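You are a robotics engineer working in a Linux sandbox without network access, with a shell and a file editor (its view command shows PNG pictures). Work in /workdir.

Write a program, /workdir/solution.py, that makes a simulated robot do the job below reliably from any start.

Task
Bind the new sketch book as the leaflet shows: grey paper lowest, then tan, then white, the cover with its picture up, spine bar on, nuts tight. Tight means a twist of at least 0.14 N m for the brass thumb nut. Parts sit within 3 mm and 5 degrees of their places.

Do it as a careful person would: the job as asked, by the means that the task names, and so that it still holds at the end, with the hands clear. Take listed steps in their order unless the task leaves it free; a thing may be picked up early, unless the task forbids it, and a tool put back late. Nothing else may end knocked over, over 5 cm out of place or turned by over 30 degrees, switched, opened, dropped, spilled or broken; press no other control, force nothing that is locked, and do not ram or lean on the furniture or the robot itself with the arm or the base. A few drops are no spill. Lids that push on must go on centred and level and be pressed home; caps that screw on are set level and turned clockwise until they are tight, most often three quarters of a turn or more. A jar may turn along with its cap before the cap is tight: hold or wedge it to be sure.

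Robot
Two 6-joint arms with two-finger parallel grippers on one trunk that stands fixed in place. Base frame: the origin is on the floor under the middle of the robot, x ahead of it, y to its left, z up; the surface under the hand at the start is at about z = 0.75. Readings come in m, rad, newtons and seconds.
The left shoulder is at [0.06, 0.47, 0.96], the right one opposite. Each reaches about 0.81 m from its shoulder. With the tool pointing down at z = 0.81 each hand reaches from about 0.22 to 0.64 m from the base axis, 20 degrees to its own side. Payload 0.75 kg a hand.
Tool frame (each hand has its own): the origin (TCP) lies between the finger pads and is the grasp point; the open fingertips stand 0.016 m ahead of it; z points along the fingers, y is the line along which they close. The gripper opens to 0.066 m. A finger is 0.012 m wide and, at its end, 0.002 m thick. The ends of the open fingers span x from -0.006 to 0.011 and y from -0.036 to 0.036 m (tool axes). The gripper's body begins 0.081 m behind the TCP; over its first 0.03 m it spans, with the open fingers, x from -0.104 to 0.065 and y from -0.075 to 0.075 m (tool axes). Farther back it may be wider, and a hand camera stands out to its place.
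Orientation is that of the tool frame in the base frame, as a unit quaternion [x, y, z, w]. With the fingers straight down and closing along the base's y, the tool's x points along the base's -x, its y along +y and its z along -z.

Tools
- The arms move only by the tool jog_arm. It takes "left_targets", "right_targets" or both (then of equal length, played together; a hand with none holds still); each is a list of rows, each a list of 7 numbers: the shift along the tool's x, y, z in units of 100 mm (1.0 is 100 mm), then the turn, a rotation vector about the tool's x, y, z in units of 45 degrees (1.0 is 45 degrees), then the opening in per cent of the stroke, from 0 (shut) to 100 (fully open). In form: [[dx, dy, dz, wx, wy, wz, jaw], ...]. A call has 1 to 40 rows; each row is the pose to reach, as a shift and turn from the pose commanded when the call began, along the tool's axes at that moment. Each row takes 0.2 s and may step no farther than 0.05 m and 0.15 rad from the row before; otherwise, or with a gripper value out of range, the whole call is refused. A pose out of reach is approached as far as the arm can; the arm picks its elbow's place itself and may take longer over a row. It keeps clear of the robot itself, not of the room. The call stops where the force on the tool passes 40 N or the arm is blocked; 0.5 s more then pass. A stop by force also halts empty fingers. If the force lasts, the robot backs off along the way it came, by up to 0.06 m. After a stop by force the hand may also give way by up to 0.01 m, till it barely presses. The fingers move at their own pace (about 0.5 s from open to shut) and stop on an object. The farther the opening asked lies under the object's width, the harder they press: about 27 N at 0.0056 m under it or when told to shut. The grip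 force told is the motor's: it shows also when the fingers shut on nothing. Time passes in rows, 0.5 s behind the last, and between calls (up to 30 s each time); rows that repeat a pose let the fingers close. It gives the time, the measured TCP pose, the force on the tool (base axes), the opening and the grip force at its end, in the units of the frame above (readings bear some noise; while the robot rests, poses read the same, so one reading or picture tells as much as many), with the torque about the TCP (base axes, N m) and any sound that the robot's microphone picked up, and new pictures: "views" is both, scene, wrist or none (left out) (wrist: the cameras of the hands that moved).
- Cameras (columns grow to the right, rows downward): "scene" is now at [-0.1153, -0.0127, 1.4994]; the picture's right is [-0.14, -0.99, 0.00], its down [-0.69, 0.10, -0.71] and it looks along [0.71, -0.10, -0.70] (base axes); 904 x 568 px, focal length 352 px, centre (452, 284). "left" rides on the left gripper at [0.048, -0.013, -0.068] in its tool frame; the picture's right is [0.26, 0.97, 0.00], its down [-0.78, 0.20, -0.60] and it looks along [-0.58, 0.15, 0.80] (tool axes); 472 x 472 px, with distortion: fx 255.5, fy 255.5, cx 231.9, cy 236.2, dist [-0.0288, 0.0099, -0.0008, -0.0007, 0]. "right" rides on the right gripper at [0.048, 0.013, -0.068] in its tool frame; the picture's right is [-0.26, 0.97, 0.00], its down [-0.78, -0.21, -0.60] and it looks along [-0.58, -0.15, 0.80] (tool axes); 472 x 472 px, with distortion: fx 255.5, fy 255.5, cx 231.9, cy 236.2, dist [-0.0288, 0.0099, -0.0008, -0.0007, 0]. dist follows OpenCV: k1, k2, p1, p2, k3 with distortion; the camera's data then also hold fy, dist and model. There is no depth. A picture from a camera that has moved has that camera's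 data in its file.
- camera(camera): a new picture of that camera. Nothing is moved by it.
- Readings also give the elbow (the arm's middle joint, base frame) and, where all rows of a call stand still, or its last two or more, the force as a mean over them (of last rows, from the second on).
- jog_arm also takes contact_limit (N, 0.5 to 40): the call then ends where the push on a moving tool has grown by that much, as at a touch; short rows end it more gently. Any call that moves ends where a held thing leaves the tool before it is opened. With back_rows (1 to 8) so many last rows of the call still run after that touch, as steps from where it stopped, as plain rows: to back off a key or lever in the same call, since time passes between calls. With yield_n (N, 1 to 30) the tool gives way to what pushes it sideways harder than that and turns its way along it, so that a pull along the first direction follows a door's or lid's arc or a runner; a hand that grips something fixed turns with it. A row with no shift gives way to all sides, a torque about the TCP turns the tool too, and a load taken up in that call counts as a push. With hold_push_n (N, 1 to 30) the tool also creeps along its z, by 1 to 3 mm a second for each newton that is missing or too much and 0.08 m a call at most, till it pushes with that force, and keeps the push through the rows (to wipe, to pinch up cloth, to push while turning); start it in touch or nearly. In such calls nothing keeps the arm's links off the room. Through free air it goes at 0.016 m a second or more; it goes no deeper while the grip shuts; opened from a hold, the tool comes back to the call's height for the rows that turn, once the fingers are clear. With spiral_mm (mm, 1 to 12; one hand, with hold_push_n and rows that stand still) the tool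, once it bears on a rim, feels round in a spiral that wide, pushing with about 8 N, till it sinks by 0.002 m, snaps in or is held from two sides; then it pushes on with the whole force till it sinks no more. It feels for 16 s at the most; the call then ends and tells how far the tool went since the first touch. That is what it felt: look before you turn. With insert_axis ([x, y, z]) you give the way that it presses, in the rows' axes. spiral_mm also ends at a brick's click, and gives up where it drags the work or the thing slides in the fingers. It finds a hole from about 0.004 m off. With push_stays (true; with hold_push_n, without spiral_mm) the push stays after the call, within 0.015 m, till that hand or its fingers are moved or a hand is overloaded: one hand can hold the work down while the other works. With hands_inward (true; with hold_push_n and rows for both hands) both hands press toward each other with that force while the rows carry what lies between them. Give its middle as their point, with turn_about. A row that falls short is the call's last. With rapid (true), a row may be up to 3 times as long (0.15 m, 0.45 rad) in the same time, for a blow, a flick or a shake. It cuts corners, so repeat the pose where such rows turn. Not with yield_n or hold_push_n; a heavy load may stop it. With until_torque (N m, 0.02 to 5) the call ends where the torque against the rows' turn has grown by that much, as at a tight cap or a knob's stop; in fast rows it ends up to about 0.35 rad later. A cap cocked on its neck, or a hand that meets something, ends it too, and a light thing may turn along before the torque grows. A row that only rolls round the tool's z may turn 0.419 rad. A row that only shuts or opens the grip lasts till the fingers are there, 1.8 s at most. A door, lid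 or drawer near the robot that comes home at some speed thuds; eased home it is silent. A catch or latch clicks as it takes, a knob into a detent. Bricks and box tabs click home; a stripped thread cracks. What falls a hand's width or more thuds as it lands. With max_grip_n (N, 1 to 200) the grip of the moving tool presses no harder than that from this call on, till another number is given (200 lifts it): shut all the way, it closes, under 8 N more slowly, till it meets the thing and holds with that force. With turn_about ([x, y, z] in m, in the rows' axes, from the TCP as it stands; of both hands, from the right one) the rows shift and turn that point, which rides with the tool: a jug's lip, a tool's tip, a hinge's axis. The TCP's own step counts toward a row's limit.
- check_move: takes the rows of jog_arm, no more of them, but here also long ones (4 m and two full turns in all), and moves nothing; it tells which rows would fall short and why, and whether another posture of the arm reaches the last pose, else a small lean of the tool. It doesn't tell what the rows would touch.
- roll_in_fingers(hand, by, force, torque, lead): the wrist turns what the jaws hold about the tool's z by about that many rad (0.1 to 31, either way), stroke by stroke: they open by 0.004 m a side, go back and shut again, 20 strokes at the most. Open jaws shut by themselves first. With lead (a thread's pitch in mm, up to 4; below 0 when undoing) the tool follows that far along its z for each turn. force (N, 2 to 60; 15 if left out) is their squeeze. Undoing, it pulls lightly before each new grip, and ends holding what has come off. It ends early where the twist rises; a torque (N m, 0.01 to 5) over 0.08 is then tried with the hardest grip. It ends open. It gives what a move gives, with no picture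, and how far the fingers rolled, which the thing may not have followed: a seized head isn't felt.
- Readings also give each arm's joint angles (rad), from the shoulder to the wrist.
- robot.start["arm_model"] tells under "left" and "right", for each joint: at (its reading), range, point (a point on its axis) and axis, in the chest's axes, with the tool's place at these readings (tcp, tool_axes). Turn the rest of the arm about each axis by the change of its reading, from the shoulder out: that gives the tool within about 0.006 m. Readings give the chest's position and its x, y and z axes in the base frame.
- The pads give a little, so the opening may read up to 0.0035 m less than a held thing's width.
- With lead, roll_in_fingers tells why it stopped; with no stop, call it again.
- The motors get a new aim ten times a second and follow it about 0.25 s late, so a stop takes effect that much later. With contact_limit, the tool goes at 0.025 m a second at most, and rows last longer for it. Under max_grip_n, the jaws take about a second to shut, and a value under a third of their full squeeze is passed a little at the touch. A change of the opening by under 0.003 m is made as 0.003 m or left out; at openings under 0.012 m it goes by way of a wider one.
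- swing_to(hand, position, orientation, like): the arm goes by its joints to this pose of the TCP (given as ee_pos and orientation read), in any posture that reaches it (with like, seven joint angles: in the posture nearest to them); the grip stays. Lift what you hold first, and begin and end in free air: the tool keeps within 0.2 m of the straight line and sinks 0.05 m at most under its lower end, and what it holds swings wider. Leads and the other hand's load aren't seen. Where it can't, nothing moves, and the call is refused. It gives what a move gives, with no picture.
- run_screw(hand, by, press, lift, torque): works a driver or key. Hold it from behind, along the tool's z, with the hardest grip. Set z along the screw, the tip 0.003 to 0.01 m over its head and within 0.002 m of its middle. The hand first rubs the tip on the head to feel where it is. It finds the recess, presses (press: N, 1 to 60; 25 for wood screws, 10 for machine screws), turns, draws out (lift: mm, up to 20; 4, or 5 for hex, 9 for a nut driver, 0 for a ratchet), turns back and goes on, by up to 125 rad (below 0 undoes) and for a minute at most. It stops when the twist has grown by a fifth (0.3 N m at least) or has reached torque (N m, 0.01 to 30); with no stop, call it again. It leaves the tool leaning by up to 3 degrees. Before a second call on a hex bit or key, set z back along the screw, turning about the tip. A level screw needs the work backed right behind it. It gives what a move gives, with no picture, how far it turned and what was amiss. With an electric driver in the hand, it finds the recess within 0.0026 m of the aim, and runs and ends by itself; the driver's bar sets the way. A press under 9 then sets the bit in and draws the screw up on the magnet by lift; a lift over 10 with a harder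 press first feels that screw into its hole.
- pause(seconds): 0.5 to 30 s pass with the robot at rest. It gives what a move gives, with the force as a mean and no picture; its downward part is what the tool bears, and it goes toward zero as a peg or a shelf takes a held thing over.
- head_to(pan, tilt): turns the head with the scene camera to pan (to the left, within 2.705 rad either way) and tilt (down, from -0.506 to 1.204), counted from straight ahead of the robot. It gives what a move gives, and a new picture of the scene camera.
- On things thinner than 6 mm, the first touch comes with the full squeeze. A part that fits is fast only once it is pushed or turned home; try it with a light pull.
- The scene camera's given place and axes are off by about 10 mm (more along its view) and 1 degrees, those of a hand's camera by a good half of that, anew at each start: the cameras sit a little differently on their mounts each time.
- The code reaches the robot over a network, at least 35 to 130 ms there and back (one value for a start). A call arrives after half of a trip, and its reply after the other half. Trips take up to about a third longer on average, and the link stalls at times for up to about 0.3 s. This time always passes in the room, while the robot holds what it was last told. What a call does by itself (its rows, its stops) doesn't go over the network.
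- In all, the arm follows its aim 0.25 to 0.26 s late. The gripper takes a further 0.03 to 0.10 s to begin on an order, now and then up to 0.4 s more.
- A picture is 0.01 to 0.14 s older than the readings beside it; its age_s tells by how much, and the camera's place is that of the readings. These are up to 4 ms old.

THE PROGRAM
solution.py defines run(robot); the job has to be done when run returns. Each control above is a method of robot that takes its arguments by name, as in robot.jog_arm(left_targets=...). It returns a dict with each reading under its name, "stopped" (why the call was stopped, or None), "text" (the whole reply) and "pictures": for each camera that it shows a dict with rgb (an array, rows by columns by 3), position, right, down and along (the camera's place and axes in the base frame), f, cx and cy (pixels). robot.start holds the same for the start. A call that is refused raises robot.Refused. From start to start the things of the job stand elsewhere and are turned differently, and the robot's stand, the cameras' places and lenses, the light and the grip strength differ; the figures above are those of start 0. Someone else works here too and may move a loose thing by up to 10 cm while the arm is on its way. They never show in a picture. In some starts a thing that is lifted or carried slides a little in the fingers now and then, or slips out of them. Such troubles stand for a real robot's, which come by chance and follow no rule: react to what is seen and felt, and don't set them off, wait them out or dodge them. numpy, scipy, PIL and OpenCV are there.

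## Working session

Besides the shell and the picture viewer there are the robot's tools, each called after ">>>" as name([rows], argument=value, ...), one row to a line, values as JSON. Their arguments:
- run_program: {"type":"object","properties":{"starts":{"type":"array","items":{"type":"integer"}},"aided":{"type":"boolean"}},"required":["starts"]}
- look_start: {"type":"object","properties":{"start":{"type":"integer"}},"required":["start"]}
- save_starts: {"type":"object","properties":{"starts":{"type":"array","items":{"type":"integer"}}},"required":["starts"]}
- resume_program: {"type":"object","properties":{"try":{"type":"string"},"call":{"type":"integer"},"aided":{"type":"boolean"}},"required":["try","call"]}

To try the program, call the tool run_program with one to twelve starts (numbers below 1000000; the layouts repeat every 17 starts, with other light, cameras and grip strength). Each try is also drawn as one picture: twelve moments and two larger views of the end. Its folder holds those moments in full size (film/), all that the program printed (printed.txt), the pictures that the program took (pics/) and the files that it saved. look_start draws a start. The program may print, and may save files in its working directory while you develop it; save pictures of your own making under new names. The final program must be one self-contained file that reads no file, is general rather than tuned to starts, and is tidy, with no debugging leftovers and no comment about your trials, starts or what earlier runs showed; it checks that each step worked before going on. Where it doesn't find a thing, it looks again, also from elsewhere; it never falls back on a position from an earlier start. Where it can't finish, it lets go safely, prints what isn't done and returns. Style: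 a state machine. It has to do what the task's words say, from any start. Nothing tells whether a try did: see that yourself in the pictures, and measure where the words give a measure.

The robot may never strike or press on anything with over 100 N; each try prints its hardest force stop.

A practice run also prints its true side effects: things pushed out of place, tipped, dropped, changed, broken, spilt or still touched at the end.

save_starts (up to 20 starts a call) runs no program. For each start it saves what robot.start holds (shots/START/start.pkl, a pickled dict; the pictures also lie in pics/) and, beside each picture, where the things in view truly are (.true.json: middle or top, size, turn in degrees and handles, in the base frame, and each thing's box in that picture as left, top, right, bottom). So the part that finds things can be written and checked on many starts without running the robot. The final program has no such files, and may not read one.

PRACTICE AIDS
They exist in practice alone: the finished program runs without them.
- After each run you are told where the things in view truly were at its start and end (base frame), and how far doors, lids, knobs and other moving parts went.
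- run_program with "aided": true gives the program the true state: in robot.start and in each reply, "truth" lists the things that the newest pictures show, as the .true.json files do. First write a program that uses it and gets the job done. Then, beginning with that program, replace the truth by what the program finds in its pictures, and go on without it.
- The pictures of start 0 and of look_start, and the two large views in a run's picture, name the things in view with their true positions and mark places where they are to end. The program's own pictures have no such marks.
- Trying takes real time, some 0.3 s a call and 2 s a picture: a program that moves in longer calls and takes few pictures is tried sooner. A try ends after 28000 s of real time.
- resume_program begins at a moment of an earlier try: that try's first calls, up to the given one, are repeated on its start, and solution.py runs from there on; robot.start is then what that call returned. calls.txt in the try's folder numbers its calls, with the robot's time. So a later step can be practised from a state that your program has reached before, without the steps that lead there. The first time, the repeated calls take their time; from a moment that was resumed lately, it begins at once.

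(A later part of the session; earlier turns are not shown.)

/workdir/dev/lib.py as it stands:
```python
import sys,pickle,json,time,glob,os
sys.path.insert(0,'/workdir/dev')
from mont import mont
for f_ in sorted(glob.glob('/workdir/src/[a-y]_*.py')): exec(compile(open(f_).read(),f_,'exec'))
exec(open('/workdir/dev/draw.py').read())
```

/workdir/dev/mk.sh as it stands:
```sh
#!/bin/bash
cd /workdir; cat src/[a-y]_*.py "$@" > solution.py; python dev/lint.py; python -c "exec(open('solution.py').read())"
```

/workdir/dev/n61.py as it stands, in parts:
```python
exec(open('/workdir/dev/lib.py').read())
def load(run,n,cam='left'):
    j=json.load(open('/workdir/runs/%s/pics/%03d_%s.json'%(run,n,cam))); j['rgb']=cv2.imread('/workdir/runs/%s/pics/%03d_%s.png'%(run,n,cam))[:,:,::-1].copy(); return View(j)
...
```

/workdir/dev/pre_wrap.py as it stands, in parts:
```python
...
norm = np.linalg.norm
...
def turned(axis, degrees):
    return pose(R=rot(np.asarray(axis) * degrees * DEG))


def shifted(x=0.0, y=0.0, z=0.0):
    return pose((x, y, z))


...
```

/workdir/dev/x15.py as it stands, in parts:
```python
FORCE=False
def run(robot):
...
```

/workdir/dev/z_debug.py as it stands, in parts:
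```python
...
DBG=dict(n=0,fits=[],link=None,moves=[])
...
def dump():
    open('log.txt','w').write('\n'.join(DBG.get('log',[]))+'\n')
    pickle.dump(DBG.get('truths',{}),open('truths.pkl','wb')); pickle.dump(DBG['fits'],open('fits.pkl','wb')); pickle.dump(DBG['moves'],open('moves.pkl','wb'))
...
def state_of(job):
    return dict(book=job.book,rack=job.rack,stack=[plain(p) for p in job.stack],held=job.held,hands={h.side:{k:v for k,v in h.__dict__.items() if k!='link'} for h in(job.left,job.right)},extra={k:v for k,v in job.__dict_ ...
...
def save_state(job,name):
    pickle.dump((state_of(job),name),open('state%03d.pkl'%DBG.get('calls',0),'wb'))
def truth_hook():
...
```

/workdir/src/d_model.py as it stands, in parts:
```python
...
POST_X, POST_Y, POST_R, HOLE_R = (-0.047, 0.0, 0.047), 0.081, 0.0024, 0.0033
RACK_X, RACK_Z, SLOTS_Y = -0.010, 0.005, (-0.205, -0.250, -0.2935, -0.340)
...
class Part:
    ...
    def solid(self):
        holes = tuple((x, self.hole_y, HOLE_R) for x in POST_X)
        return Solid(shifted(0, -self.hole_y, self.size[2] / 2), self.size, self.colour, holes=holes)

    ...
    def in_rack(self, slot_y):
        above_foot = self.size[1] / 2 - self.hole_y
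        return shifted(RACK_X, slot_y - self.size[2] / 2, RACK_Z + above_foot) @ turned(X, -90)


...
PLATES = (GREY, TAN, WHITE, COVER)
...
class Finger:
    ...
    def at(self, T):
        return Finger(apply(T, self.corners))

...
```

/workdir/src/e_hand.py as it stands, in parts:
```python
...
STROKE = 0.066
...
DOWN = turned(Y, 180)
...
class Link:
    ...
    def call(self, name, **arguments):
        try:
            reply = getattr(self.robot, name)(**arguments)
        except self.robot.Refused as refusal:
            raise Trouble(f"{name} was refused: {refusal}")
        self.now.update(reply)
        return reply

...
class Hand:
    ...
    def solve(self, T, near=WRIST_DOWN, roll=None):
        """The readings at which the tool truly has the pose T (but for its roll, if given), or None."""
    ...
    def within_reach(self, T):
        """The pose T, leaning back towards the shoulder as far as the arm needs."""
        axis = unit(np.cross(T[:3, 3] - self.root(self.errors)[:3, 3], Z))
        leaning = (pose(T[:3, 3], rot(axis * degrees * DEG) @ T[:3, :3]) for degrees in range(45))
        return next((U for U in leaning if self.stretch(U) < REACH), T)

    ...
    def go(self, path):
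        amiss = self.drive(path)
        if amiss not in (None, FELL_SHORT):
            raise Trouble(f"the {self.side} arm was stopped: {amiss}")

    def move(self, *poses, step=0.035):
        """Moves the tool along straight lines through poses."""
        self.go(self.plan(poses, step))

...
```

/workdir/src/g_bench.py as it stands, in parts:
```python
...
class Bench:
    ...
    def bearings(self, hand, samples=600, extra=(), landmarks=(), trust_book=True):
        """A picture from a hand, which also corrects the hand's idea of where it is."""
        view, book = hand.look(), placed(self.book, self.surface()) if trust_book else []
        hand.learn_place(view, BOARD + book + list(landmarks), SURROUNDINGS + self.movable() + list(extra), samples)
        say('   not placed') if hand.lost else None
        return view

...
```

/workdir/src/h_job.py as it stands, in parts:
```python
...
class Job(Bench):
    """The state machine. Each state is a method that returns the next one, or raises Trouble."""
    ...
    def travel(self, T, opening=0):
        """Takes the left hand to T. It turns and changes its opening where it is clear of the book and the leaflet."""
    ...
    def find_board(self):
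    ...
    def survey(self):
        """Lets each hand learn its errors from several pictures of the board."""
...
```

>>> run_program(starts=[117,122,125,82,11,2], aided=true)

```text
start 117: the program ran to its end; ended at 169 s after 121 calls; force stops 0; side effects: none; picture: runs/070_start117/film.png
truly, at the start (base frame, m): back cover with posts middle [0.425, -0.095, 0.804], turned -90.0 degrees; grey paper block middle [0.415, -0.345, 0.86], turned 161.0 degrees; tan paper block middle [0.415, -0.435, 0.86], turned 139.0 degrees; white paper block middle [0.415, -0.3, 0.86], turned 147.0 degrees; front cover with daisies middle [0.415, -0.388, 0.863], turned 90.0 degrees; spine bar middle [0.415, 0.08, 0.776], turned -90.0 degrees; brass thumb nut middle [0.399, 0.193, 0.769], turned -132.0 degrees; brass thumb nut middle [0.548, 0.192, 0.769], turned -8.0 degrees; brass thumb nut middle [0.271, 0.026, 0.769], turned 164.0 degrees; binding drawing board middle [0.515, -0.13, 0.773], turned -90.0 degrees; leaflet middle [0.672, -0.13, 0.895], turned -90.0 degrees
truly, at the end (base frame, m): back cover with posts middle [0.424, -0.095, 0.804], turned -90.0 degrees; grey paper block middle [0.423, -0.093, 0.792], turned -91.0 degrees; tan paper block middle [0.425, -0.093, 0.797], turned -90.0 degrees; white paper block middle [0.425, -0.092, 0.802], turned -90.0 degrees; front cover with daisies middle [0.424, -0.096, 0.806], turned -90.0 degrees; spine bar middle [0.415, 0.08, 0.776], turned -90.0 degrees; brass thumb nut middle [0.399, 0.193, 0.769], turned -132.0 degrees; brass thumb nut middle [0.548, 0.192, 0.769], turned -8.0 degrees; brass thumb nut middle [0.271, 0.026, 0.769], turned 164.0 degrees; binding drawing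 board middle [0.515, -0.13, 0.773], turned -90.0 degrees; leaflet middle [0.672, -0.13, 0.895], turned -90.0 degrees

start 122: the program ran to its end; ended at 162 s after 133 calls; force stops 0; side effects: none; picture: runs/070_start122/film.png
truly, at the start (base frame, m): back cover with posts middle [0.475, 0.055, 0.804], turned -90.0 degrees; grey paper block middle [0.465, -0.195, 0.86], turned 164.0 degrees; tan paper block middle [0.465, -0.285, 0.86], turned 144.0 degrees; white paper block middle [0.465, -0.15, 0.86], turned 151.0 degrees; front cover with daisies middle [0.465, -0.238, 0.863], turned 90.0 degrees; spine bar middle [0.465, 0.23, 0.776], turned -90.0 degrees; brass thumb nut middle [0.35, 0.334, 0.769], turned -21.0 degrees; brass thumb nut middle [0.342, 0.218, 0.769], turned -161.0 degrees; brass thumb nut middle [0.311, 0.311, 0.769], turned -99.0 degrees; binding drawing board middle [0.565, 0.02, 0.773], turned -90.0 degrees; leaflet middle [0.722, 0.02, 0.895], turned -90.0 degrees
truly, at the end (base frame, m): back cover with posts middle [0.475, 0.056, 0.804], turned -90.0 degrees; grey paper block middle [0.474, 0.057, 0.792], turned -90.0 degrees; tan paper block middle [0.474, 0.058, 0.797], turned -91.0 degrees; white paper block middle [0.473, 0.057, 0.802], turned -90.0 degrees; front cover with daisies middle [0.474, 0.055, 0.806], turned -90.0 degrees; spine bar middle [0.465, 0.23, 0.776], turned -90.0 degrees; brass thumb nut middle [0.35, 0.334, 0.769], turned -21.0 degrees; brass thumb nut middle [0.342, 0.218, 0.769], turned -161.0 degrees; brass thumb nut middle [0.311, 0.311, 0.769], turned -99.0 degrees; binding drawing board middle [0.565, 0.02, 0.773], turned -90.0 degrees; leaflet middle [0.722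, 0.02, 0.895], turned -90.0 degrees

start 125: the program ran to its end; ended at 193 s after 145 calls; force stops 0; side effects: none; picture: runs/070_start125/film.png
truly, at the start (base frame, m): back cover with posts middle [0.425, -0.095, 0.804], turned -90.0 degrees; grey paper block middle [0.415, -0.345, 0.86], turned 167.0 degrees; tan paper block middle [0.415, -0.435, 0.86], turned 143.0 degrees; white paper block middle [0.415, -0.3, 0.86], turned 152.0 degrees; front cover with daisies middle [0.415, -0.388, 0.863], turned 90.0 degrees; spine bar middle [0.415, 0.08, 0.776], turned -90.0 degrees; brass thumb nut middle [0.299, 0.025, 0.769], turned -146.0 degrees; brass thumb nut middle [0.373, 0.123, 0.769], turned 121.0 degrees; brass thumb nut middle [0.422, 0.293, 0.756], turned 125.0 degrees; binding drawing board middle [0.515, -0.13, 0.773], turned -90.0 degrees; leaflet middle [0.672, -0.13, 0.895], turned -90.0 degrees
truly, at the end (base frame, m): back cover with posts middle [0.424, -0.094, 0.804], turned -90.0 degrees; grey paper block middle [0.424, -0.093, 0.792], turned -90.0 degrees; tan paper block middle [0.424, -0.093, 0.797], turned -90.0 degrees; white paper block middle [0.422, -0.092, 0.802], turned -91.0 degrees; front cover with daisies middle [0.424, -0.095, 0.806], turned -90.0 degrees; spine bar middle [0.415, 0.08, 0.776], turned -90.0 degrees; brass thumb nut middle [0.299, 0.025, 0.769], turned -146.0 degrees; brass thumb nut middle [0.373, 0.123, 0.769], turned 121.0 degrees; brass thumb nut middle [0.422, 0.293, 0.756], turned 125.0 degrees; binding drawing board middle [0.515, -0.13, 0.773], turned -90.0 degrees; leaflet middle [0.672, -0.13, 0.895], turned -90.0 degrees

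start 82: the program ran to its end; ended at 177 s after 141 calls; force stops 0; side effects: none; picture: runs/070_start82/film.png
truly, at the start (base frame, m): back cover with posts middle [0.475, 0.055, 0.804], turned -90.0 degrees; grey paper block middle [0.465, -0.195, 0.86], turned 163.0 degrees; tan paper block middle [0.465, -0.285, 0.86], turned 136.0 degrees; white paper block middle [0.465, -0.15, 0.86], turned 146.0 degrees; front cover with daisies middle [0.465, -0.238, 0.863], turned 90.0 degrees; spine bar middle [0.465, 0.23, 0.776], turned -90.0 degrees; brass thumb nut middle [0.291, 0.304, 0.76], turned 79.0 degrees; brass thumb nut middle [0.576, 0.158, 0.769], turned 20.0 degrees; brass thumb nut middle [0.632, 0.303, 0.769], turned -171.0 degrees; daisy card set middle [0.59, -0.657, 0.759], turned -93.0 degrees; binding drawing board middle [0.565, 0.02, 0.773], turned -90.0 degrees
truly, at the end (base frame, m): back cover with posts middle [0.475, 0.056, 0.804], turned -90.0 degrees; grey paper block middle [0.474, 0.057, 0.792], turned -90.0 degrees; tan paper block middle [0.476, 0.058, 0.797], turned -90.0 degrees; white paper block middle [0.475, 0.057, 0.802], turned -90.0 degrees; front cover with daisies middle [0.474, 0.055, 0.806], turned -90.0 degrees; spine bar middle [0.465, 0.23, 0.776], turned -90.0 degrees; brass thumb nut middle [0.291, 0.304, 0.76], turned 79.0 degrees; brass thumb nut middle [0.576, 0.158, 0.769], turned 20.0 degrees; brass thumb nut middle [0.632, 0.303, 0.769], turned -171.0 degrees; binding drawing board middle [0.565, 0.02, 0.773], turned -90.0 degrees; leaflet middle [0.722, 0.02, 0.895], turned -90.0 degrees

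start 11: the program ran to its end; ended at 167 s after 154 calls; force stops 0; side effects: none; picture: runs/070_start11/film.png
truly, at the start (base frame, m): back cover with posts middle [0.425, 0.055, 0.804], turned -90.0 degrees; grey paper block middle [0.415, -0.195, 0.86], turned 159.0 degrees; tan paper block middle [0.415, -0.285, 0.86], turned 137.0 degrees; white paper block middle [0.415, -0.15, 0.86], turned 145.0 degrees; front cover with daisies middle [0.415, -0.238, 0.863], turned 90.0 degrees; spine bar middle [0.415, 0.23, 0.776], turned -90.0 degrees; brass thumb nut middle [0.353, 0.359, 0.769], turned 59.0 degrees; brass thumb nut middle [0.497, 0.192, 0.769], turned -27.0 degrees; brass thumb nut middle [0.456, 0.358, 0.769], turned -6.0 degrees; binding drawing board middle [0.515, 0.02, 0.773], turned -90.0 degrees; leaflet middle [0.672, 0.02, 0.895], turned -90.0 degrees
truly, at the end (base frame, m): back cover with posts middle [0.424, 0.056, 0.804], turned -90.0 degrees; grey paper block middle [0.424, 0.057, 0.792], turned -90.0 degrees; tan paper block middle [0.424, 0.057, 0.797], turned -90.0 degrees; white paper block middle [0.423, 0.058, 0.802], turned -91.0 degrees; front cover with daisies middle [0.424, 0.055, 0.806], turned -90.0 degrees; spine bar middle [0.415, 0.23, 0.776], turned -90.0 degrees; brass thumb nut middle [0.353, 0.359, 0.769], turned 59.0 degrees; brass thumb nut middle [0.497, 0.192, 0.769], turned -27.0 degrees; brass thumb nut middle [0.456, 0.358, 0.769], turned -6.0 degrees; binding drawing board middle [0.515, 0.02, 0.773], turned -90.0 degrees; leaflet middle [0.672, 0.02, 0.895], turned -90.0 degrees

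start 2: the program ran to its end; ended at 166 s after 127 calls; force stops 0; side effects: none; picture: runs/070_start2/film.png
truly, at the start (base frame, m): back cover with posts middle [0.525, 0.005, 0.804], turned -90.0 degrees; grey paper block middle [0.515, -0.245, 0.86], turned 165.0 degrees; tan paper block middle [0.515, -0.335, 0.86], turned 140.0 degrees; white paper block middle [0.515, -0.2, 0.86], turned 149.0 degrees; front cover with daisies middle [0.515, -0.288, 0.863], turned 90.0 degrees; spine bar middle [0.515, 0.18, 0.776], turned -90.0 degrees; brass thumb nut middle [0.56, 0.352, 0.756], turned 87.0 degrees; brass thumb nut middle [0.664, 0.227, 0.769], turned 48.0 degrees; brass thumb nut middle [0.408, 0.152, 0.769], turned 110.0 degrees; binding drawing board middle [0.615, -0.03, 0.773], turned -90.0 degrees; daisy card set middle [0.64, -0.707, 0.759], turned -93.0 degrees
truly, at the end (base frame, m): back cover with posts middle [0.526, 0.006, 0.804], turned -90.0 degrees; grey paper block middle [0.525, 0.008, 0.792], turned -90.0 degrees; tan paper block middle [0.523, 0.009, 0.797], turned -91.0 degrees; white paper block middle [0.527, 0.009, 0.802], turned -89.0 degrees; front cover with daisies middle [0.525, 0.006, 0.806], turned -90.0 degrees; spine bar middle [0.516, 0.181, 0.776], turned -90.0 degrees; brass thumb nut middle [0.56, 0.352, 0.756], turned 87.0 degrees; brass thumb nut middle [0.665, 0.228, 0.769], turned 48.0 degrees; brass thumb nut middle [0.409, 0.153, 0.769], turned 110.0 degrees; binding drawing board middle [0.616, -0.029, 0.773], turned -90.0 degrees; leaflet middle [0.773, -0.029, 0.895], turned -90.0 degrees
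```

```bash
cd /workdir && sed -i 's/^FORCE=False/FORCE=True/' dev/x15.py && dev/mk.sh dev/z_debug.py dev/x15.py
```

```text
(no output)
```

>>> run_program(starts=[0,1,2,3,4,5,6,7,8,9,10,11], aided=true)

```text
start 0: the program ran to its end; ended at 100 s after 70 calls; force stops 0; side effects: none; picture: runs/071_start0/film.png
truly, at the start (base frame, m): back cover with posts middle [0.475, -0.045, 0.804], turned -90.0 degrees; grey paper block middle [0.465, -0.295, 0.86], turned 161.0 degrees; tan paper block middle [0.465, -0.385, 0.86], turned 139.0 degrees; white paper block middle [0.465, -0.25, 0.86], turned 147.0 degrees; front cover with daisies middle [0.465, -0.338, 0.863], turned 90.0 degrees; spine bar middle [0.465, 0.13, 0.776], turned -90.0 degrees; brass thumb nut middle [0.543, 0.226, 0.769], turned 48.0 degrees; brass thumb nut middle [0.502, 0.076, 0.769], turned -131.0 degrees; brass thumb nut middle [0.317, 0.269, 0.769], turned 124.0 degrees; binding drawing board middle [0.565, -0.08, 0.773], turned -90.0 degrees; leaflet middle [0.722, -0.08, 0.895], turned -90.0 degrees
truly, at the end (base frame, m): back cover with posts middle [0.475, -0.045, 0.804], turned -90.0 degrees; grey paper block middle [0.474, -0.043, 0.792], turned -90.0 degrees; tan paper block middle [0.428, -0.125, 0.797], turned 121.0 degrees; white paper block middle [0.465, -0.253, 0.861], turned -90.0 degrees; front cover with daisies middle [0.465, -0.338, 0.863], turned 90.0 degrees; spine bar middle [0.465, 0.13, 0.776], turned -90.0 degrees; brass thumb nut middle [0.544, 0.226, 0.769], turned 48.0 degrees; brass thumb nut middle [0.502, 0.076, 0.769], turned -131.0 degrees; brass thumb nut middle [0.318, 0.269, 0.769], turned 124.0 degrees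; binding drawing board middle [0.565, -0.08, 0.773], turned -90.0 degrees; leaflet middle [0.722, -0.08, 0.895], turned -90.0 degrees
row 12
tan paper [([0.428, -0.125, 0.797], 121.0, 180)]

start 1: the program ran to its end; ended at 74 s after 47 calls; force stops 0; side effects: none; picture: runs/071_start1/film.png
truly, at the start (base frame, m): back cover with posts middle [0.425, -0.045, 0.804], turned -90.0 degrees; grey paper block middle [0.415, -0.295, 0.86], turned 161.0 degrees; tan paper block middle [0.415, -0.385, 0.86], turned 140.0 degrees; white paper block middle [0.415, -0.25, 0.86], turned 147.0 degrees; front cover with daisies middle [0.415, -0.338, 0.863], turned 90.0 degrees; spine bar middle [0.415, 0.13, 0.776], turned -90.0 degrees; brass thumb nut middle [0.387, 0.229, 0.769], turned -152.0 degrees; brass thumb nut middle [0.283, 0.224, 0.769], turned 30.0 degrees; brass thumb nut middle [0.513, 0.096, 0.769], turned -126.0 degrees; binding drawing board middle [0.515, -0.08, 0.773], turned -90.0 degrees
truly, at the end (base frame, m): back cover with posts middle [0.425, -0.045, 0.804], turned -90.0 degrees; grey paper block middle [0.285, -0.24, 0.827], turned 160.0 degrees; tan paper block middle [0.415, -0.385, 0.86], turned -163.0 degrees; white paper block middle [0.415, -0.247, 0.861], turned 90.0 degrees; front cover with daisies middle [0.415, -0.338, 0.863], turned 90.0 degrees; spine bar middle [0.415, 0.13, 0.776], turned -90.0 degrees; brass thumb nut middle [0.387, 0.229, 0.769], turned -152.0 degrees; brass thumb nut middle [0.283, 0.224, 0.769], turned 30.0 degrees; brass thumb nut middle [0.513, 0.096, 0.769], turned -126.0 degrees; binding drawing board middle [0.515, -0.08, 0.773], turned -90.0 degrees; leaflet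 middle [0.672, -0.08, 0.895], turned -90.0 degrees
row 4
grey paper [([0.285, -0.24, 0.827], 160.0, 100)]

start 2: the program ran to its end; ended at 153 s after 102 calls; force stops 0; side effects: none; picture: runs/071_start2/film.png
truly, at the start (base frame, m): back cover with posts middle [0.525, 0.005, 0.804], turned -90.0 degrees; grey paper block middle [0.515, -0.245, 0.86], turned 165.0 degrees; tan paper block middle [0.515, -0.335, 0.86], turned 140.0 degrees; white paper block middle [0.515, -0.2, 0.86], turned 149.0 degrees; front cover with daisies middle [0.515, -0.288, 0.863], turned 90.0 degrees; spine bar middle [0.515, 0.18, 0.776], turned -90.0 degrees; brass thumb nut middle [0.56, 0.352, 0.756], turned 87.0 degrees; brass thumb nut middle [0.664, 0.227, 0.769], turned 48.0 degrees; brass thumb nut middle [0.408, 0.152, 0.769], turned 110.0 degrees; binding drawing board middle [0.615, -0.03, 0.773], turned -90.0 degrees; daisy card set middle [0.64, -0.707, 0.759], turned -93.0 degrees
truly, at the end (base frame, m): back cover with posts middle [0.525, 0.005, 0.804], turned -90.0 degrees; grey paper block middle [0.523, 0.007, 0.792], turned -91.0 degrees; tan paper block middle [0.524, 0.008, 0.797], turned -91.0 degrees; white paper block middle [0.387, -0.079, 0.765], turned 100.0 degrees; front cover with daisies middle [0.515, -0.288, 0.863], turned 90.0 degrees; spine bar middle [0.515, 0.18, 0.776], turned -90.0 degrees; brass thumb nut middle [0.56, 0.352, 0.756], turned 87.0 degrees; brass thumb nut middle [0.664, 0.227, 0.769], turned 48.0 degrees; brass thumb nut middle [0.408, 0.152, 0.769], turned 110.0 degrees; binding drawing board middle [0.615, -0.03, 0.773], turned -90.0 degrees; leaflet middle [0.772, -0.03,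 0.895], turned -90.0 degrees
wipe_plate: the grey paper had to be wiped into its place
row 5
white paper [([0.387, -0.079, 0.765], 100.0, 180)]

start 3: the program ran to its end; ended at 167 s after 119 calls; force stops 0; side effects: none; picture: runs/071_start3/film.png
truly, at the start (base frame, m): back cover with posts middle [0.475, 0.055, 0.804], turned -90.0 degrees; grey paper block middle [0.465, -0.195, 0.86], turned 164.0 degrees; tan paper block middle [0.465, -0.285, 0.86], turned 144.0 degrees; white paper block middle [0.465, -0.15, 0.86], turned 151.0 degrees; front cover with daisies middle [0.465, -0.238, 0.863], turned 90.0 degrees; spine bar middle [0.465, 0.23, 0.776], turned -90.0 degrees; brass thumb nut middle [0.35, 0.334, 0.769], turned -21.0 degrees; brass thumb nut middle [0.342, 0.218, 0.769], turned -161.0 degrees; brass thumb nut middle [0.311, 0.311, 0.769], turned -99.0 degrees; binding drawing board middle [0.565, 0.02, 0.773], turned -90.0 degrees; leaflet middle [0.722, 0.02, 0.895], turned -90.0 degrees
truly, at the end (base frame, m): back cover with posts middle [0.475, 0.056, 0.804], turned -90.0 degrees; grey paper block middle [0.474, 0.057, 0.792], turned -90.0 degrees; tan paper block middle [0.476, 0.057, 0.797], turned -90.0 degrees; white paper block middle [0.472, 0.058, 0.802], turned -91.0 degrees; front cover with daisies middle [0.372, -0.057, 0.79], turned 123.0 degrees; spine bar middle [0.465, 0.23, 0.776], turned -90.0 degrees; brass thumb nut middle [0.35, 0.334, 0.769], turned -21.0 degrees; brass thumb nut middle [0.342, 0.218, 0.769], turned -161.0 degrees; brass thumb nut middle [0.311, 0.311, 0.769], turned -99.0 degrees; binding drawing board middle [0.565, 0.02, 0.773], turned -90.0 degrees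; leaflet middle [0.722, 0.02, 0.895], turned -90.0 degrees
row 5
front cover [([0.372, -0.057, 0.79], 123.0, 158)]

start 4: the program ran to its end; ended at 175 s after 128 calls; force stops 0; side effects: none; picture: runs/071_start4/film.png
truly, at the start (base frame, m): back cover with posts middle [0.475, 0.005, 0.804], turned -90.0 degrees; grey paper block middle [0.465, -0.245, 0.86], turned -122.0 degrees; tan paper block middle [0.465, -0.335, 0.86], turned -113.0 degrees; white paper block middle [0.465, -0.2, 0.86], turned -116.0 degrees; front cover with daisies middle [0.465, -0.288, 0.863], turned 90.0 degrees; spine bar middle [0.465, 0.18, 0.776], turned -90.0 degrees; brass thumb nut middle [0.296, 0.127, 0.759], turned -132.0 degrees; brass thumb nut middle [0.552, 0.381, 0.756], turned -78.0 degrees; brass thumb nut middle [0.459, 0.352, 0.756], turned 2.0 degrees; daisy card set middle [0.59, -0.707, 0.759], turned -93.0 degrees; red paint tin middle [0.69, -0.707, 0.76], turned -87.0 degrees
truly, at the end (base frame, m): back cover with posts middle [0.474, 0.006, 0.804], turned -90.0 degrees; grey paper block middle [0.474, 0.007, 0.792], turned -90.0 degrees; tan paper block middle [0.473, 0.008, 0.797], turned -91.0 degrees; white paper block middle [0.472, 0.008, 0.802], turned -91.0 degrees; front cover with daisies middle [0.373, -0.134, 0.788], turned 122.0 degrees; spine bar middle [0.465, 0.18, 0.776], turned -90.0 degrees; brass thumb nut middle [0.296, 0.127, 0.759], turned -132.0 degrees; brass thumb nut middle [0.552, 0.381, 0.756], turned -78.0 degrees; brass thumb nut middle [0.459, 0.352, 0.756], turned 2.0 degrees; binding drawing board middle [0.565, -0.03, 0.773], turned -90.0 degrees; leaflet middle [0.722,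 -0.03, 0.895], turned -90.0 degrees
row 4
front cover [([0.373, -0.134, 0.788], 122.0, 160)]

start 5: the program ran to its end; ended at 96 s after 67 calls; force stops 0; side effects: none; picture: runs/071_start5/film.png
truly, at the start (base frame, m): back cover with posts middle [0.475, 0.055, 0.804], turned -90.0 degrees; grey paper block middle [0.465, -0.195, 0.86], turned 166.0 degrees; tan paper block middle [0.465, -0.285, 0.86], turned 138.0 degrees; white paper block middle [0.465, -0.15, 0.86], turned 147.0 degrees; front cover with daisies middle [0.465, -0.238, 0.863], turned 90.0 degrees; spine bar middle [0.465, 0.23, 0.776], turned -90.0 degrees; brass thumb nut middle [0.463, 0.436, 0.756], turned -9.0 degrees; brass thumb nut middle [0.321, 0.406, 0.756], turned -98.0 degrees; brass thumb nut middle [0.635, 0.312, 0.769], turned 170.0 degrees; daisy card set middle [0.59, -0.657, 0.759], turned -93.0 degrees; binding drawing board middle [0.565, 0.02, 0.773], turned -90.0 degrees; red paint tin middle [0.69, -0.657, 0.76], turned -87.0 degrees
truly, at the end (base frame, m): back cover with posts middle [0.475, 0.056, 0.804], turned -90.0 degrees; grey paper block middle [0.474, 0.057, 0.792], turned -90.0 degrees; tan paper block middle [0.425, -0.003, 0.797], turned 83.0 degrees; white paper block middle [0.465, -0.15, 0.86], turned 175.0 degrees; front cover with daisies middle [0.465, -0.238, 0.863], turned 90.0 degrees; spine bar middle [0.465, 0.23, 0.776], turned -90.0 degrees; brass thumb nut middle [0.463, 0.436, 0.756], turned -9.0 degrees; brass thumb nut middle [0.321, 0.406, 0.756], turned -98.0 degrees; brass thumb nut middle [0.635, 0.312, 0.769], turned 170.0 degrees; binding drawing board middle [0.565, 0.02, 0.773], turned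 -90.0 degrees; leaflet middle [0.722, 0.02, 0.895], turned -90.0 degrees
row 10
tan paper [([0.425, -0.003, 0.797], 83.0, 180)]

start 6: the program ran to its end; ended at 119 s after 85 calls; force stops 0; side effects: none; picture: runs/071_start6/film.png
truly, at the start (base frame, m): back cover with posts middle [0.425, -0.095, 0.804], turned -90.0 degrees; grey paper block middle [0.415, -0.345, 0.86], turned 167.0 degrees; tan paper block middle [0.415, -0.435, 0.86], turned 143.0 degrees; white paper block middle [0.415, -0.3, 0.86], turned 152.0 degrees; front cover with daisies middle [0.415, -0.388, 0.863], turned 90.0 degrees; spine bar middle [0.415, 0.08, 0.776], turned -90.0 degrees; brass thumb nut middle [0.299, 0.025, 0.769], turned -146.0 degrees; brass thumb nut middle [0.373, 0.123, 0.769], turned 121.0 degrees; brass thumb nut middle [0.422, 0.293, 0.756], turned 125.0 degrees; binding drawing board middle [0.515, -0.13, 0.773], turned -90.0 degrees; leaflet middle [0.672, -0.13, 0.895], turned -90.0 degrees
truly, at the end (base frame, m): back cover with posts middle [0.426, -0.096, 0.804], turned -90.0 degrees; grey paper block middle [0.425, -0.094, 0.792], turned -90.0 degrees; tan paper block middle [0.522, -0.315, 0.826], turned -45.0 degrees; white paper block middle [0.415, -0.303, 0.861], turned -90.0 degrees; front cover with daisies middle [0.415, -0.388, 0.863], turned 90.0 degrees; spine bar middle [0.415, 0.08, 0.776], turned -90.0 degrees; brass thumb nut middle [0.299, 0.025, 0.769], turned -146.0 degrees; brass thumb nut middle [0.373, 0.123, 0.769], turned 121.0 degrees; brass thumb nut middle [0.422, 0.293, 0.756], turned 125.0 degrees; binding drawing board middle [0.515, -0.13, 0.773], turned -90.0 degrees; leaflet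 middle [0.672, -0.13, 0.895], turned -90.0 degrees
wipe_plate: the grey paper had to be wiped into its place
row 11
tan paper [([0.522, -0.315, 0.826], -45.0, 75)]

start 7: the program ran to its end; ended at 70 s after 47 calls; force stops 0; side effects: none; picture: runs/071_start7/film.png
truly, at the start (base frame, m): back cover with posts middle [0.475, 0.055, 0.804], turned -90.0 degrees; grey paper block middle [0.465, -0.195, 0.86], turned 164.0 degrees; tan paper block middle [0.465, -0.285, 0.86], turned 144.0 degrees; white paper block middle [0.465, -0.15, 0.86], turned 151.0 degrees; front cover with daisies middle [0.465, -0.238, 0.863], turned 90.0 degrees; spine bar middle [0.465, 0.23, 0.776], turned -90.0 degrees; brass thumb nut middle [0.334, 0.353, 0.769], turned -82.0 degrees; brass thumb nut middle [0.355, 0.175, 0.769], turned -92.0 degrees; brass thumb nut middle [0.34, 0.287, 0.769], turned 83.0 degrees; daisy card set middle [0.59, -0.657, 0.759], turned -93.0 degrees; red paint tin middle [0.69, -0.657, 0.76], turned -87.0 degrees
truly, at the end (base frame, m): back cover with posts middle [0.475, 0.054, 0.804], turned -90.0 degrees; grey paper block middle [0.405, -0.042, 0.791], turned 111.0 degrees; tan paper block middle [0.465, -0.285, 0.86], turned -169.0 degrees; white paper block middle [0.465, -0.15, 0.86], turned -176.0 degrees; front cover with daisies middle [0.465, -0.238, 0.863], turned 90.0 degrees; spine bar middle [0.465, 0.23, 0.776], turned -90.0 degrees; brass thumb nut middle [0.334, 0.353, 0.769], turned -82.0 degrees; brass thumb nut middle [0.355, 0.175, 0.769], turned -92.0 degrees; brass thumb nut middle [0.34, 0.287, 0.769], turned 83.0 degrees; binding drawing board middle [0.565, 0.02, 0.773], turned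 -90.0 degrees; leaflet middle [0.722, 0.02, 0.895], turned -90.0 degrees
row 9
grey paper [([0.405, -0.042, 0.791], 111.0, 156)]

start 8: the program ran to its end; ended at 66 s after 43 calls; force stops 0; side effects: none; picture: runs/071_start8/film.png
truly, at the start (base frame, m): back cover with posts middle [0.475, 0.005, 0.804], turned -90.0 degrees; grey paper block middle [0.465, -0.245, 0.86], turned 162.0 degrees; tan paper block middle [0.465, -0.335, 0.86], turned 140.0 degrees; white paper block middle [0.465, -0.2, 0.86], turned 148.0 degrees; front cover with daisies middle [0.465, -0.288, 0.863], turned 90.0 degrees; spine bar middle [0.465, 0.18, 0.776], turned -90.0 degrees; brass thumb nut middle [0.416, 0.314, 0.769], turned 146.0 degrees; brass thumb nut middle [0.334, 0.082, 0.769], turned 30.0 degrees; brass thumb nut middle [0.581, 0.276, 0.769], turned 149.0 degrees; binding drawing board middle [0.565, -0.03, 0.773], turned -90.0 degrees; daisy card set middle [0.59, -0.707, 0.759], turned -93.0 degrees; leaflet middle [0.722, -0.03, 0.895], turned -90.0 degrees
truly, at the end (base frame, m): back cover with posts middle [0.475, 0.001, 0.804], turned -90.0 degrees; grey paper block middle [0.446, -0.077, 0.793], turned -107.0 degrees; tan paper block middle [0.465, -0.335, 0.86], turned -167.0 degrees; white paper block middle [0.465, -0.203, 0.861], turned -90.0 degrees; front cover with daisies middle [0.465, -0.288, 0.863], turned 90.0 degrees; spine bar middle [0.465, 0.18, 0.776], turned -90.0 degrees; brass thumb nut middle [0.416, 0.314, 0.769], turned 146.0 degrees; brass thumb nut middle [0.334, 0.082, 0.769], turned 30.0 degrees; brass thumb nut middle [0.581, 0.276, 0.769], turned 149.0 degrees; binding drawing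 board middle [0.565, -0.03, 0.773], turned -90.0 degrees; leaflet middle [0.722, -0.03, 0.895], turned -90.0 degrees
row 12
grey paper [([0.446, -0.077, 0.793], -107.0, 5)]

start 9: the program ran to its end; ended at 179 s after 138 calls; force stops 0; side effects: none; picture: runs/071_start9/film.png
truly, at the start (base frame, m): back cover with posts middle [0.425, -0.045, 0.804], turned -90.0 degrees; grey paper block middle [0.415, -0.295, 0.86], turned 163.0 degrees; tan paper block middle [0.415, -0.385, 0.86], turned 139.0 degrees; white paper block middle [0.415, -0.25, 0.86], turned 147.0 degrees; front cover with daisies middle [0.415, -0.338, 0.863], turned 90.0 degrees; spine bar middle [0.415, 0.13, 0.776], turned -90.0 degrees; brass thumb nut middle [0.519, 0.258, 0.769], turned 148.0 degrees; brass thumb nut middle [0.529, 0.031, 0.769], turned -48.0 degrees; brass thumb nut middle [0.335, 0.058, 0.769], turned 4.0 degrees; binding drawing board middle [0.515, -0.08, 0.773], turned -90.0 degrees; leaflet middle [0.672, -0.08, 0.895], turned -90.0 degrees
truly, at the end (base frame, m): back cover with posts middle [0.424, -0.045, 0.804], turned -90.0 degrees; grey paper block middle [0.424, -0.043, 0.792], turned -90.0 degrees; tan paper block middle [0.426, -0.043, 0.797], turned -90.0 degrees; white paper block middle [0.422, -0.043, 0.802], turned -91.0 degrees; front cover with daisies middle [0.367, -0.095, 0.806], turned 88.0 degrees; spine bar middle [0.415, 0.13, 0.776], turned -90.0 degrees; brass thumb nut middle [0.519, 0.258, 0.769], turned 148.0 degrees; brass thumb nut middle [0.529, 0.031, 0.769], turned -48.0 degrees; brass thumb nut middle [0.335, 0.058, 0.769], turned 4.0 degrees; binding drawing board middle [0.515,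 -0.08, 0.773], turned -90.0 degrees; leaflet middle [0.672, -0.08, 0.895], turned -90.0 degrees
row 9
front cover [([0.367, -0.095, 0.806], 88.0, 180)]

start 10: the program ran to its end; ended at 164 s after 132 calls; force stops 0; side effects: none; picture: runs/071_start10/film.png
truly, at the start (base frame, m): back cover with posts middle [0.425, 0.005, 0.804], turned -90.0 degrees; grey paper block middle [0.415, -0.245, 0.86], turned 161.0 degrees; tan paper block middle [0.415, -0.335, 0.86], turned 138.0 degrees; white paper block middle [0.415, -0.2, 0.86], turned 146.0 degrees; front cover with daisies middle [0.415, -0.288, 0.863], turned 90.0 degrees; spine bar middle [0.415, 0.18, 0.776], turned -90.0 degrees; brass thumb nut middle [0.331, 0.315, 0.769], turned -77.0 degrees; brass thumb nut middle [0.49, 0.364, 0.756], turned -13.0 degrees; brass thumb nut middle [0.557, 0.277, 0.769], turned 32.0 degrees; binding drawing board middle [0.515, -0.03, 0.773], turned -90.0 degrees; leaflet middle [0.672, -0.03, 0.895], turned -90.0 degrees
truly, at the end (base frame, m): back cover with posts middle [0.424, 0.005, 0.804], turned -90.0 degrees; grey paper block middle [0.424, 0.007, 0.792], turned -90.0 degrees; tan paper block middle [0.427, 0.007, 0.797], turned -89.0 degrees; white paper block middle [0.422, 0.007, 0.802], turned -91.0 degrees; front cover with daisies middle [0.381, -0.056, 0.806], turned 88.0 degrees; spine bar middle [0.415, 0.18, 0.776], turned -90.0 degrees; brass thumb nut middle [0.331, 0.315, 0.769], turned -77.0 degrees; brass thumb nut middle [0.49, 0.364, 0.756], turned -13.0 degrees; brass thumb nut middle [0.557, 0.277, 0.769], turned 32.0 degrees; binding drawing board middle [0.515, -0.03, 0.773], turned -90.0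 degrees; leaflet middle [0.672, -0.03, 0.895], turned -90.0 degrees
row 8
front cover [([0.381, -0.056, 0.806], 88.0, 180)]

start 11: the program ran to its end; ended at 68 s after 45 calls; force stops 0; side effects: none; picture: runs/071_start11/film.png
truly, at the start (base frame, m): back cover with posts middle [0.425, 0.055, 0.804], turned -90.0 degrees; grey paper block middle [0.415, -0.195, 0.86], turned 159.0 degrees; tan paper block middle [0.415, -0.285, 0.86], turned 137.0 degrees; white paper block middle [0.415, -0.15, 0.86], turned 145.0 degrees; front cover with daisies middle [0.415, -0.238, 0.863], turned 90.0 degrees; spine bar middle [0.415, 0.23, 0.776], turned -90.0 degrees; brass thumb nut middle [0.353, 0.359, 0.769], turned 59.0 degrees; brass thumb nut middle [0.497, 0.192, 0.769], turned -27.0 degrees; brass thumb nut middle [0.456, 0.358, 0.769], turned -6.0 degrees; binding drawing board middle [0.515, 0.02, 0.773], turned -90.0 degrees; leaflet middle [0.672, 0.02, 0.895], turned -90.0 degrees
truly, at the end (base frame, m): back cover with posts middle [0.425, 0.055, 0.804], turned -90.0 degrees; grey paper block middle [0.299, -0.071, 0.78], turned -103.0 degrees; tan paper block middle [0.415, -0.285, 0.86], turned -167.0 degrees; white paper block middle [0.416, -0.15, 0.86], turned 90.0 degrees; front cover with daisies middle [0.415, -0.238, 0.863], turned 90.0 degrees; spine bar middle [0.415, 0.23, 0.776], turned -90.0 degrees; brass thumb nut middle [0.353, 0.359, 0.769], turned 59.0 degrees; brass thumb nut middle [0.497, 0.192, 0.769], turned -27.0 degrees; brass thumb nut middle [0.456, 0.358, 0.769], turned -6.0 degrees; binding drawing board middle [0.515, 0.02, 0.773], turned -90.0 degrees; leaflet middle [0.672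, 0.02, 0.895], turned -90.0 degrees
row 13
grey paper [([0.299, -0.071, 0.78], -103.0, 18)]
```

```bash
cd /workdir && cat dev/mont.py dev/draw.py | head -50; python - <<'EOF'
import glob,cv2,numpy as np,pickle
exec(open('/workdir/dev/lib.py').read())
ims=[]
for k in range(12):
    p=pickle.load(open(f'runs/071_start{k}/fallen.pkl','rb'))
    im=p['views'][0]['rgb'][:400,:,::-1].copy(); im=cv2.resize(im,None,fx=.8,fy=.8); cv2.putText(im,str(k),(5,20),0,0.7,(0,255,255),2); ims.append(im)
cv2.imwrite('v/a.png',np.vstack([np.hstack(ims[i:i+4]) for i in (0,4,8)]))
print([x for x in p['truth'] if x['name'][:4]=='grey'])
EOF
```

```text
import sys,cv2,numpy as np,os
def mont(files,out,cols=3,scale=1.0,crop=None):
    ims=[]
    for f in files:
        im=cv2.imread(f) if isinstance(f,str) else f
        if crop: im=im[crop[1]:crop[3],crop[0]:crop[2]]
        im=cv2.resize(im,None,fx=scale,fy=scale,interpolation=cv2.INTER_CUBIC)
        if isinstance(f,str): cv2.putText(im,os.path.basename(f),(3,14),0,0.5,(255,0,255),1)
        ims.append(im)
    H=max(i.shape[0] for i in ims);W=max(i.shape[1] for i in ims)
    ims=[cv2.copyMakeBorder(i,0,H-i.shape[0],0,W-i.shape[1],0) for i in ims]
    while len(ims)%cols: ims.append(ims[0]*0)
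    cv2.imwrite(out,np.vstack([np.hstack(ims[i:i+cols]) for i in range(0,len(ims),cols)]))
if __name__=='__main__':
    mont(sys.argv[4:],sys.argv[1],int(sys.argv[2]),float(sys.argv[3]))
np.set_printoptions(precision=4,suppress=True,linewidth=170)
def drawv(v,sets,s=1.5,g=0.8,label=''):
    im=cv2.resize((255*(v.rgb[:,:,::-1]/255.)**g).astype(np.uint8),None,fx=s,fy=s,interpolation=cv2.INTER_CUBIC)
    for uv,col in sets:
        for p in uv:
            if np.all(np.abs(p)<5000): cv2.circle(im,(int((p[0]+.5)*s*16-8),int((p[1]+.5)*s*16-8)),12,col,-1,cv2.LINE_AA,4)
    cv2.putText(im,label,(3,14),0,0.5,(255,0,255),1)
    return im
def overlay(v,T,model,others=(),spacing=5):
    e=Edges(v,T,model,others,spacing)
    if len(e.points)==0: return []
    f,st=e.measure(T,2); ok=(np.abs(e.misfit(T,f))<.9)&(st>5); uv=v.project(apply(T,e.points))
    return [(uv[ok],(0,255,0)),(uv[~ok],(0,0,255))]
def tw(T):
    t=to_twist(T); return '[%s mm %s deg]'%(' '.join('%.1f'%x for x in t[:3]*1000),' '.join('%.1f'%x for x in t[3:]/DEG))
[{'name': 'grey paper block', 'centre': [0.299, -0.071, 0.78], 'size': [0.186, 0.131, 0.005], 'yaw': -103.0, 'tilt': 18, 'foot_top_z': [0.75, 0.809]}]
```

View /workdir/v/a.png

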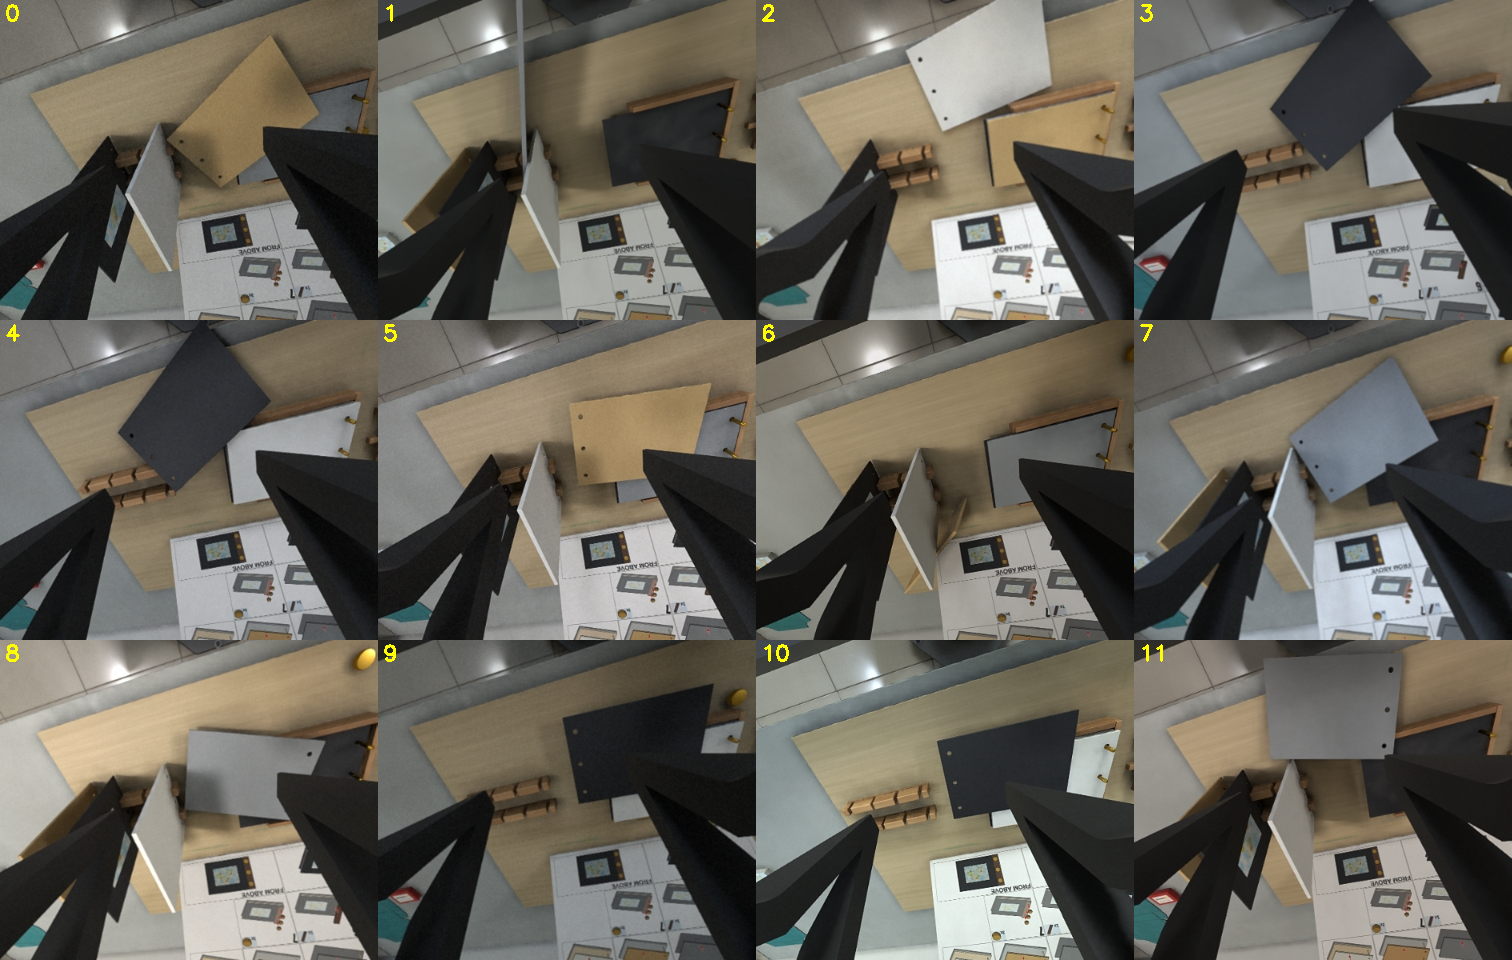

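```bash
cd /workdir && for r in 069_start117 069_start122 069_start125 058_start82 058_start83; do echo "## $r"; cat runs/$r/printed.txt | head -3 | cut -c1-110; python - <<EOF
import glob,re
# first left-camera picture run that repeats (check_part loop) marks the time after the drop
L=[l.split() for l in open('runs/$r/calls.txt')]
r=sorted(int(f.split('/')[-1][:3]) for f in glob.glob('runs/$r/pics/*_right.png'))
k=r[-1]; print(k,[' '.join(l) for l in L[k-1:k+9]])
EOF
done
cat > dev/x16.py <<'EOF'
def afresh(job,n):
    """job state for a resumed try with n plates on the book and the next one fallen"""
    for part in PLATES[:n]: job.stack.append(part.solid.at(shifted(0,POST_Y,job.stack_z)))
    job.rack={p.name:p.in_rack(SLOTS_Y[s]) for p,s in list(zip(PLATES,(1,3,0,2)))[n+1:]}
def run(robot):
    job=Job(robot); DBG['link']=job.link; truth_hook(); DBG['show']=()
    t=job.link.call('camera',camera='scene')['truth']; c={x['name'][:4]:np.array(x['centre']) for x in t}
    n=[norm((c.get(p.name[:4],c['back'])-c['back'])[:2])<0.01 for p in PLATES].index(False); afresh(job,n)
    job.find_board(); job.survey(); job.surveyed=True
    hand=job.right
    save_state(job,'find_plate')
    ns=[]
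    for h,T in ((job.right,shifted(-0.13,-0.14,0.28)),(job.right,shifted(-0.13,-0.25,0.28)),(job.right,shifted(-0.14,-0.2,0.26)@turned(Z,50))):
        h.move(h.within_reach(T@DOWN)); v=job.bearings(h,4000); ns.append(v)
    job.right.go([job.right.solve(shifted(-0.13,-0.45,0.30)@DOWN)])
    job.travel(job.left.within_reach(shifted(-0.12,0.04,0.22)@turned(Z,-70)@DOWN),STROKE); ns.append(job.bearings(job.left,4000))
    r=job.link.call('camera',camera='scene')
    t=[x for x in r.get('truth',[]) if x['name'][:4]==job.part.name[:4]]
    print(job.part.name,[(x['centre'],x['yaw'],x['tilt']) for x in t])
    pickle.dump(dict(state=state_of(job),truth=r.get('truth'),views=[dict(rgb=v.rgb,focal=v.focal,centre=v.centre,dist=v.dist,pose=v.pose,mask=v.mask) for v in ns]),open('fallen.pkl','wb'))
    dump()
EOF
dev/mk.sh dev/z_debug.py dev/x16.py
```

```text
## 069_start117
carry_plate: the right arm was stopped: stopped in row 9 (right hand): the held thing left the tool; the comma
check_part: the grey paper doesn't lie in its place
check_part: the grey paper doesn't lie in its place
31 ['31 51.6 s jog_arm', '32 52.9 s jog_arm', '33 54.3 s jog_arm', '34 54.4 s camera', '35 56.1 s jog_arm', '36 57.3 s jog_arm', '37 58.1 s jog_arm', '38 58.8 s jog_arm', '39 58.9 s camera', '40 60.5 s jog_arm']
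## 069_start122
carry_plate: the right arm was stopped: stopped in row 10 (right hand): the held thing left the tool; the comm
check_part: the front cover doesn't lie in its place
check_part: the front cover doesn't lie in its place
125 ['125 157.3 s jog_arm', '126 157.3 s camera', '127 158.9 s jog_arm', '128 160.3 s jog_arm', '129 160.3 s camera', '130 161.7 s jog_arm', '131 161.8 s camera', '132 163.4 s jog_arm', '133 164.5 s jog_arm', '134 164.6 s camera']
## 069_start125
carry_plate: the right arm was stopped: stopped in row 6 (right hand): the held thing left the tool; the comma
check_part: the white paper doesn't lie in its place
check_part: the white paper doesn't lie in its place
97 ['97 131.8 s jog_arm', '98 132.9 s jog_arm', '99 133.0 s camera', '100 134.6 s jog_arm', '101 136.0 s jog_arm', '102 136.7 s jog_arm', '103 136.8 s camera', '104 138.2 s jog_arm', '105 138.2 s camera', '106 140.0 s jog_arm']
## 058_start82
carry_plate: the right arm was stopped: stopped in row 10 (right hand): the held thing left the tool; the comm
check_part: the front cover doesn't lie in its place
check_part: the front cover doesn't lie in its place
138 ['138 175.9 s camera', '139 177.7 s jog_arm', '140 179.0 s jog_arm', '141 179.1 s camera', '142 180.9 s jog_arm', '143 182.2 s jog_arm', '144 183.2 s jog_arm', '145 183.2 s camera', '146 184.8 s jog_arm', '147 186.0 s jog_arm']
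## 058_start83
wipe_plate: the grey paper had to be wiped into its place
take_plate: the right arm was stopped: stopped in row 7 (right hand): the held thing left the tool; the comman
bring_plate: the front cover has left the fingers
155 ['155 221.1 s camera', '156 223.0 s jog_arm', '157 224.3 s jog_arm', '158 224.4 s camera', '159 225.9 s jog_arm', '160 227.3 s jog_arm', '161 228.2 s jog_arm', '162 228.2 s camera', '163 230.1 s jog_arm', '164 231.4 s jog_arm']
```

>>> resume_program(try="069_start117", call=34, aided=true)

```text
start 117: the program ran to its end; ended at 96 s after 31 calls; force stops 0; side effects: none; picture: runs/072_start117/film.png
truly, at the start (base frame, m): back cover with posts middle [0.425, -0.095, 0.804], turned -90.0 degrees; grey paper block middle [0.415, -0.345, 0.86], turned 161.0 degrees; tan paper block middle [0.415, -0.435, 0.86], turned 139.0 degrees; white paper block middle [0.415, -0.3, 0.86], turned 147.0 degrees; front cover with daisies middle [0.415, -0.388, 0.863], turned 90.0 degrees; spine bar middle [0.415, 0.08, 0.776], turned -90.0 degrees; brass thumb nut middle [0.399, 0.193, 0.769], turned -132.0 degrees; brass thumb nut middle [0.548, 0.192, 0.769], turned -8.0 degrees; brass thumb nut middle [0.271, 0.026, 0.769], turned 164.0 degrees; binding drawing board middle [0.515, -0.13, 0.773], turned -90.0 degrees; leaflet middle [0.672, -0.13, 0.895], turned -90.0 degrees
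truly, at the end (base frame, m): back cover with posts middle [0.425, -0.095, 0.804], turned -90.0 degrees; grey paper block middle [0.342, -0.224, 0.837], turned -97.0 degrees; tan paper block middle [0.415, -0.435, 0.86], turned -166.0 degrees; white paper block middle [0.415, -0.303, 0.861], turned -89.0 degrees; front cover with daisies middle [0.415, -0.388, 0.863], turned 90.0 degrees; spine bar middle [0.415, 0.08, 0.776], turned -90.0 degrees; brass thumb nut middle [0.399, 0.193, 0.769], turned -132.0 degrees; brass thumb nut middle [0.548, 0.192, 0.769], turned -8.0 degrees; brass thumb nut middle [0.271, 0.026, 0.769], turned 164.0 degrees; binding drawing board middle [0.515, -0.13, 0.773], turned -90.0 degrees; leaflet middle [0.672, -0.13, 0.895], turned -90.0 degrees
grey paper [([0.342, -0.224, 0.837], -97.0, 40)]
```

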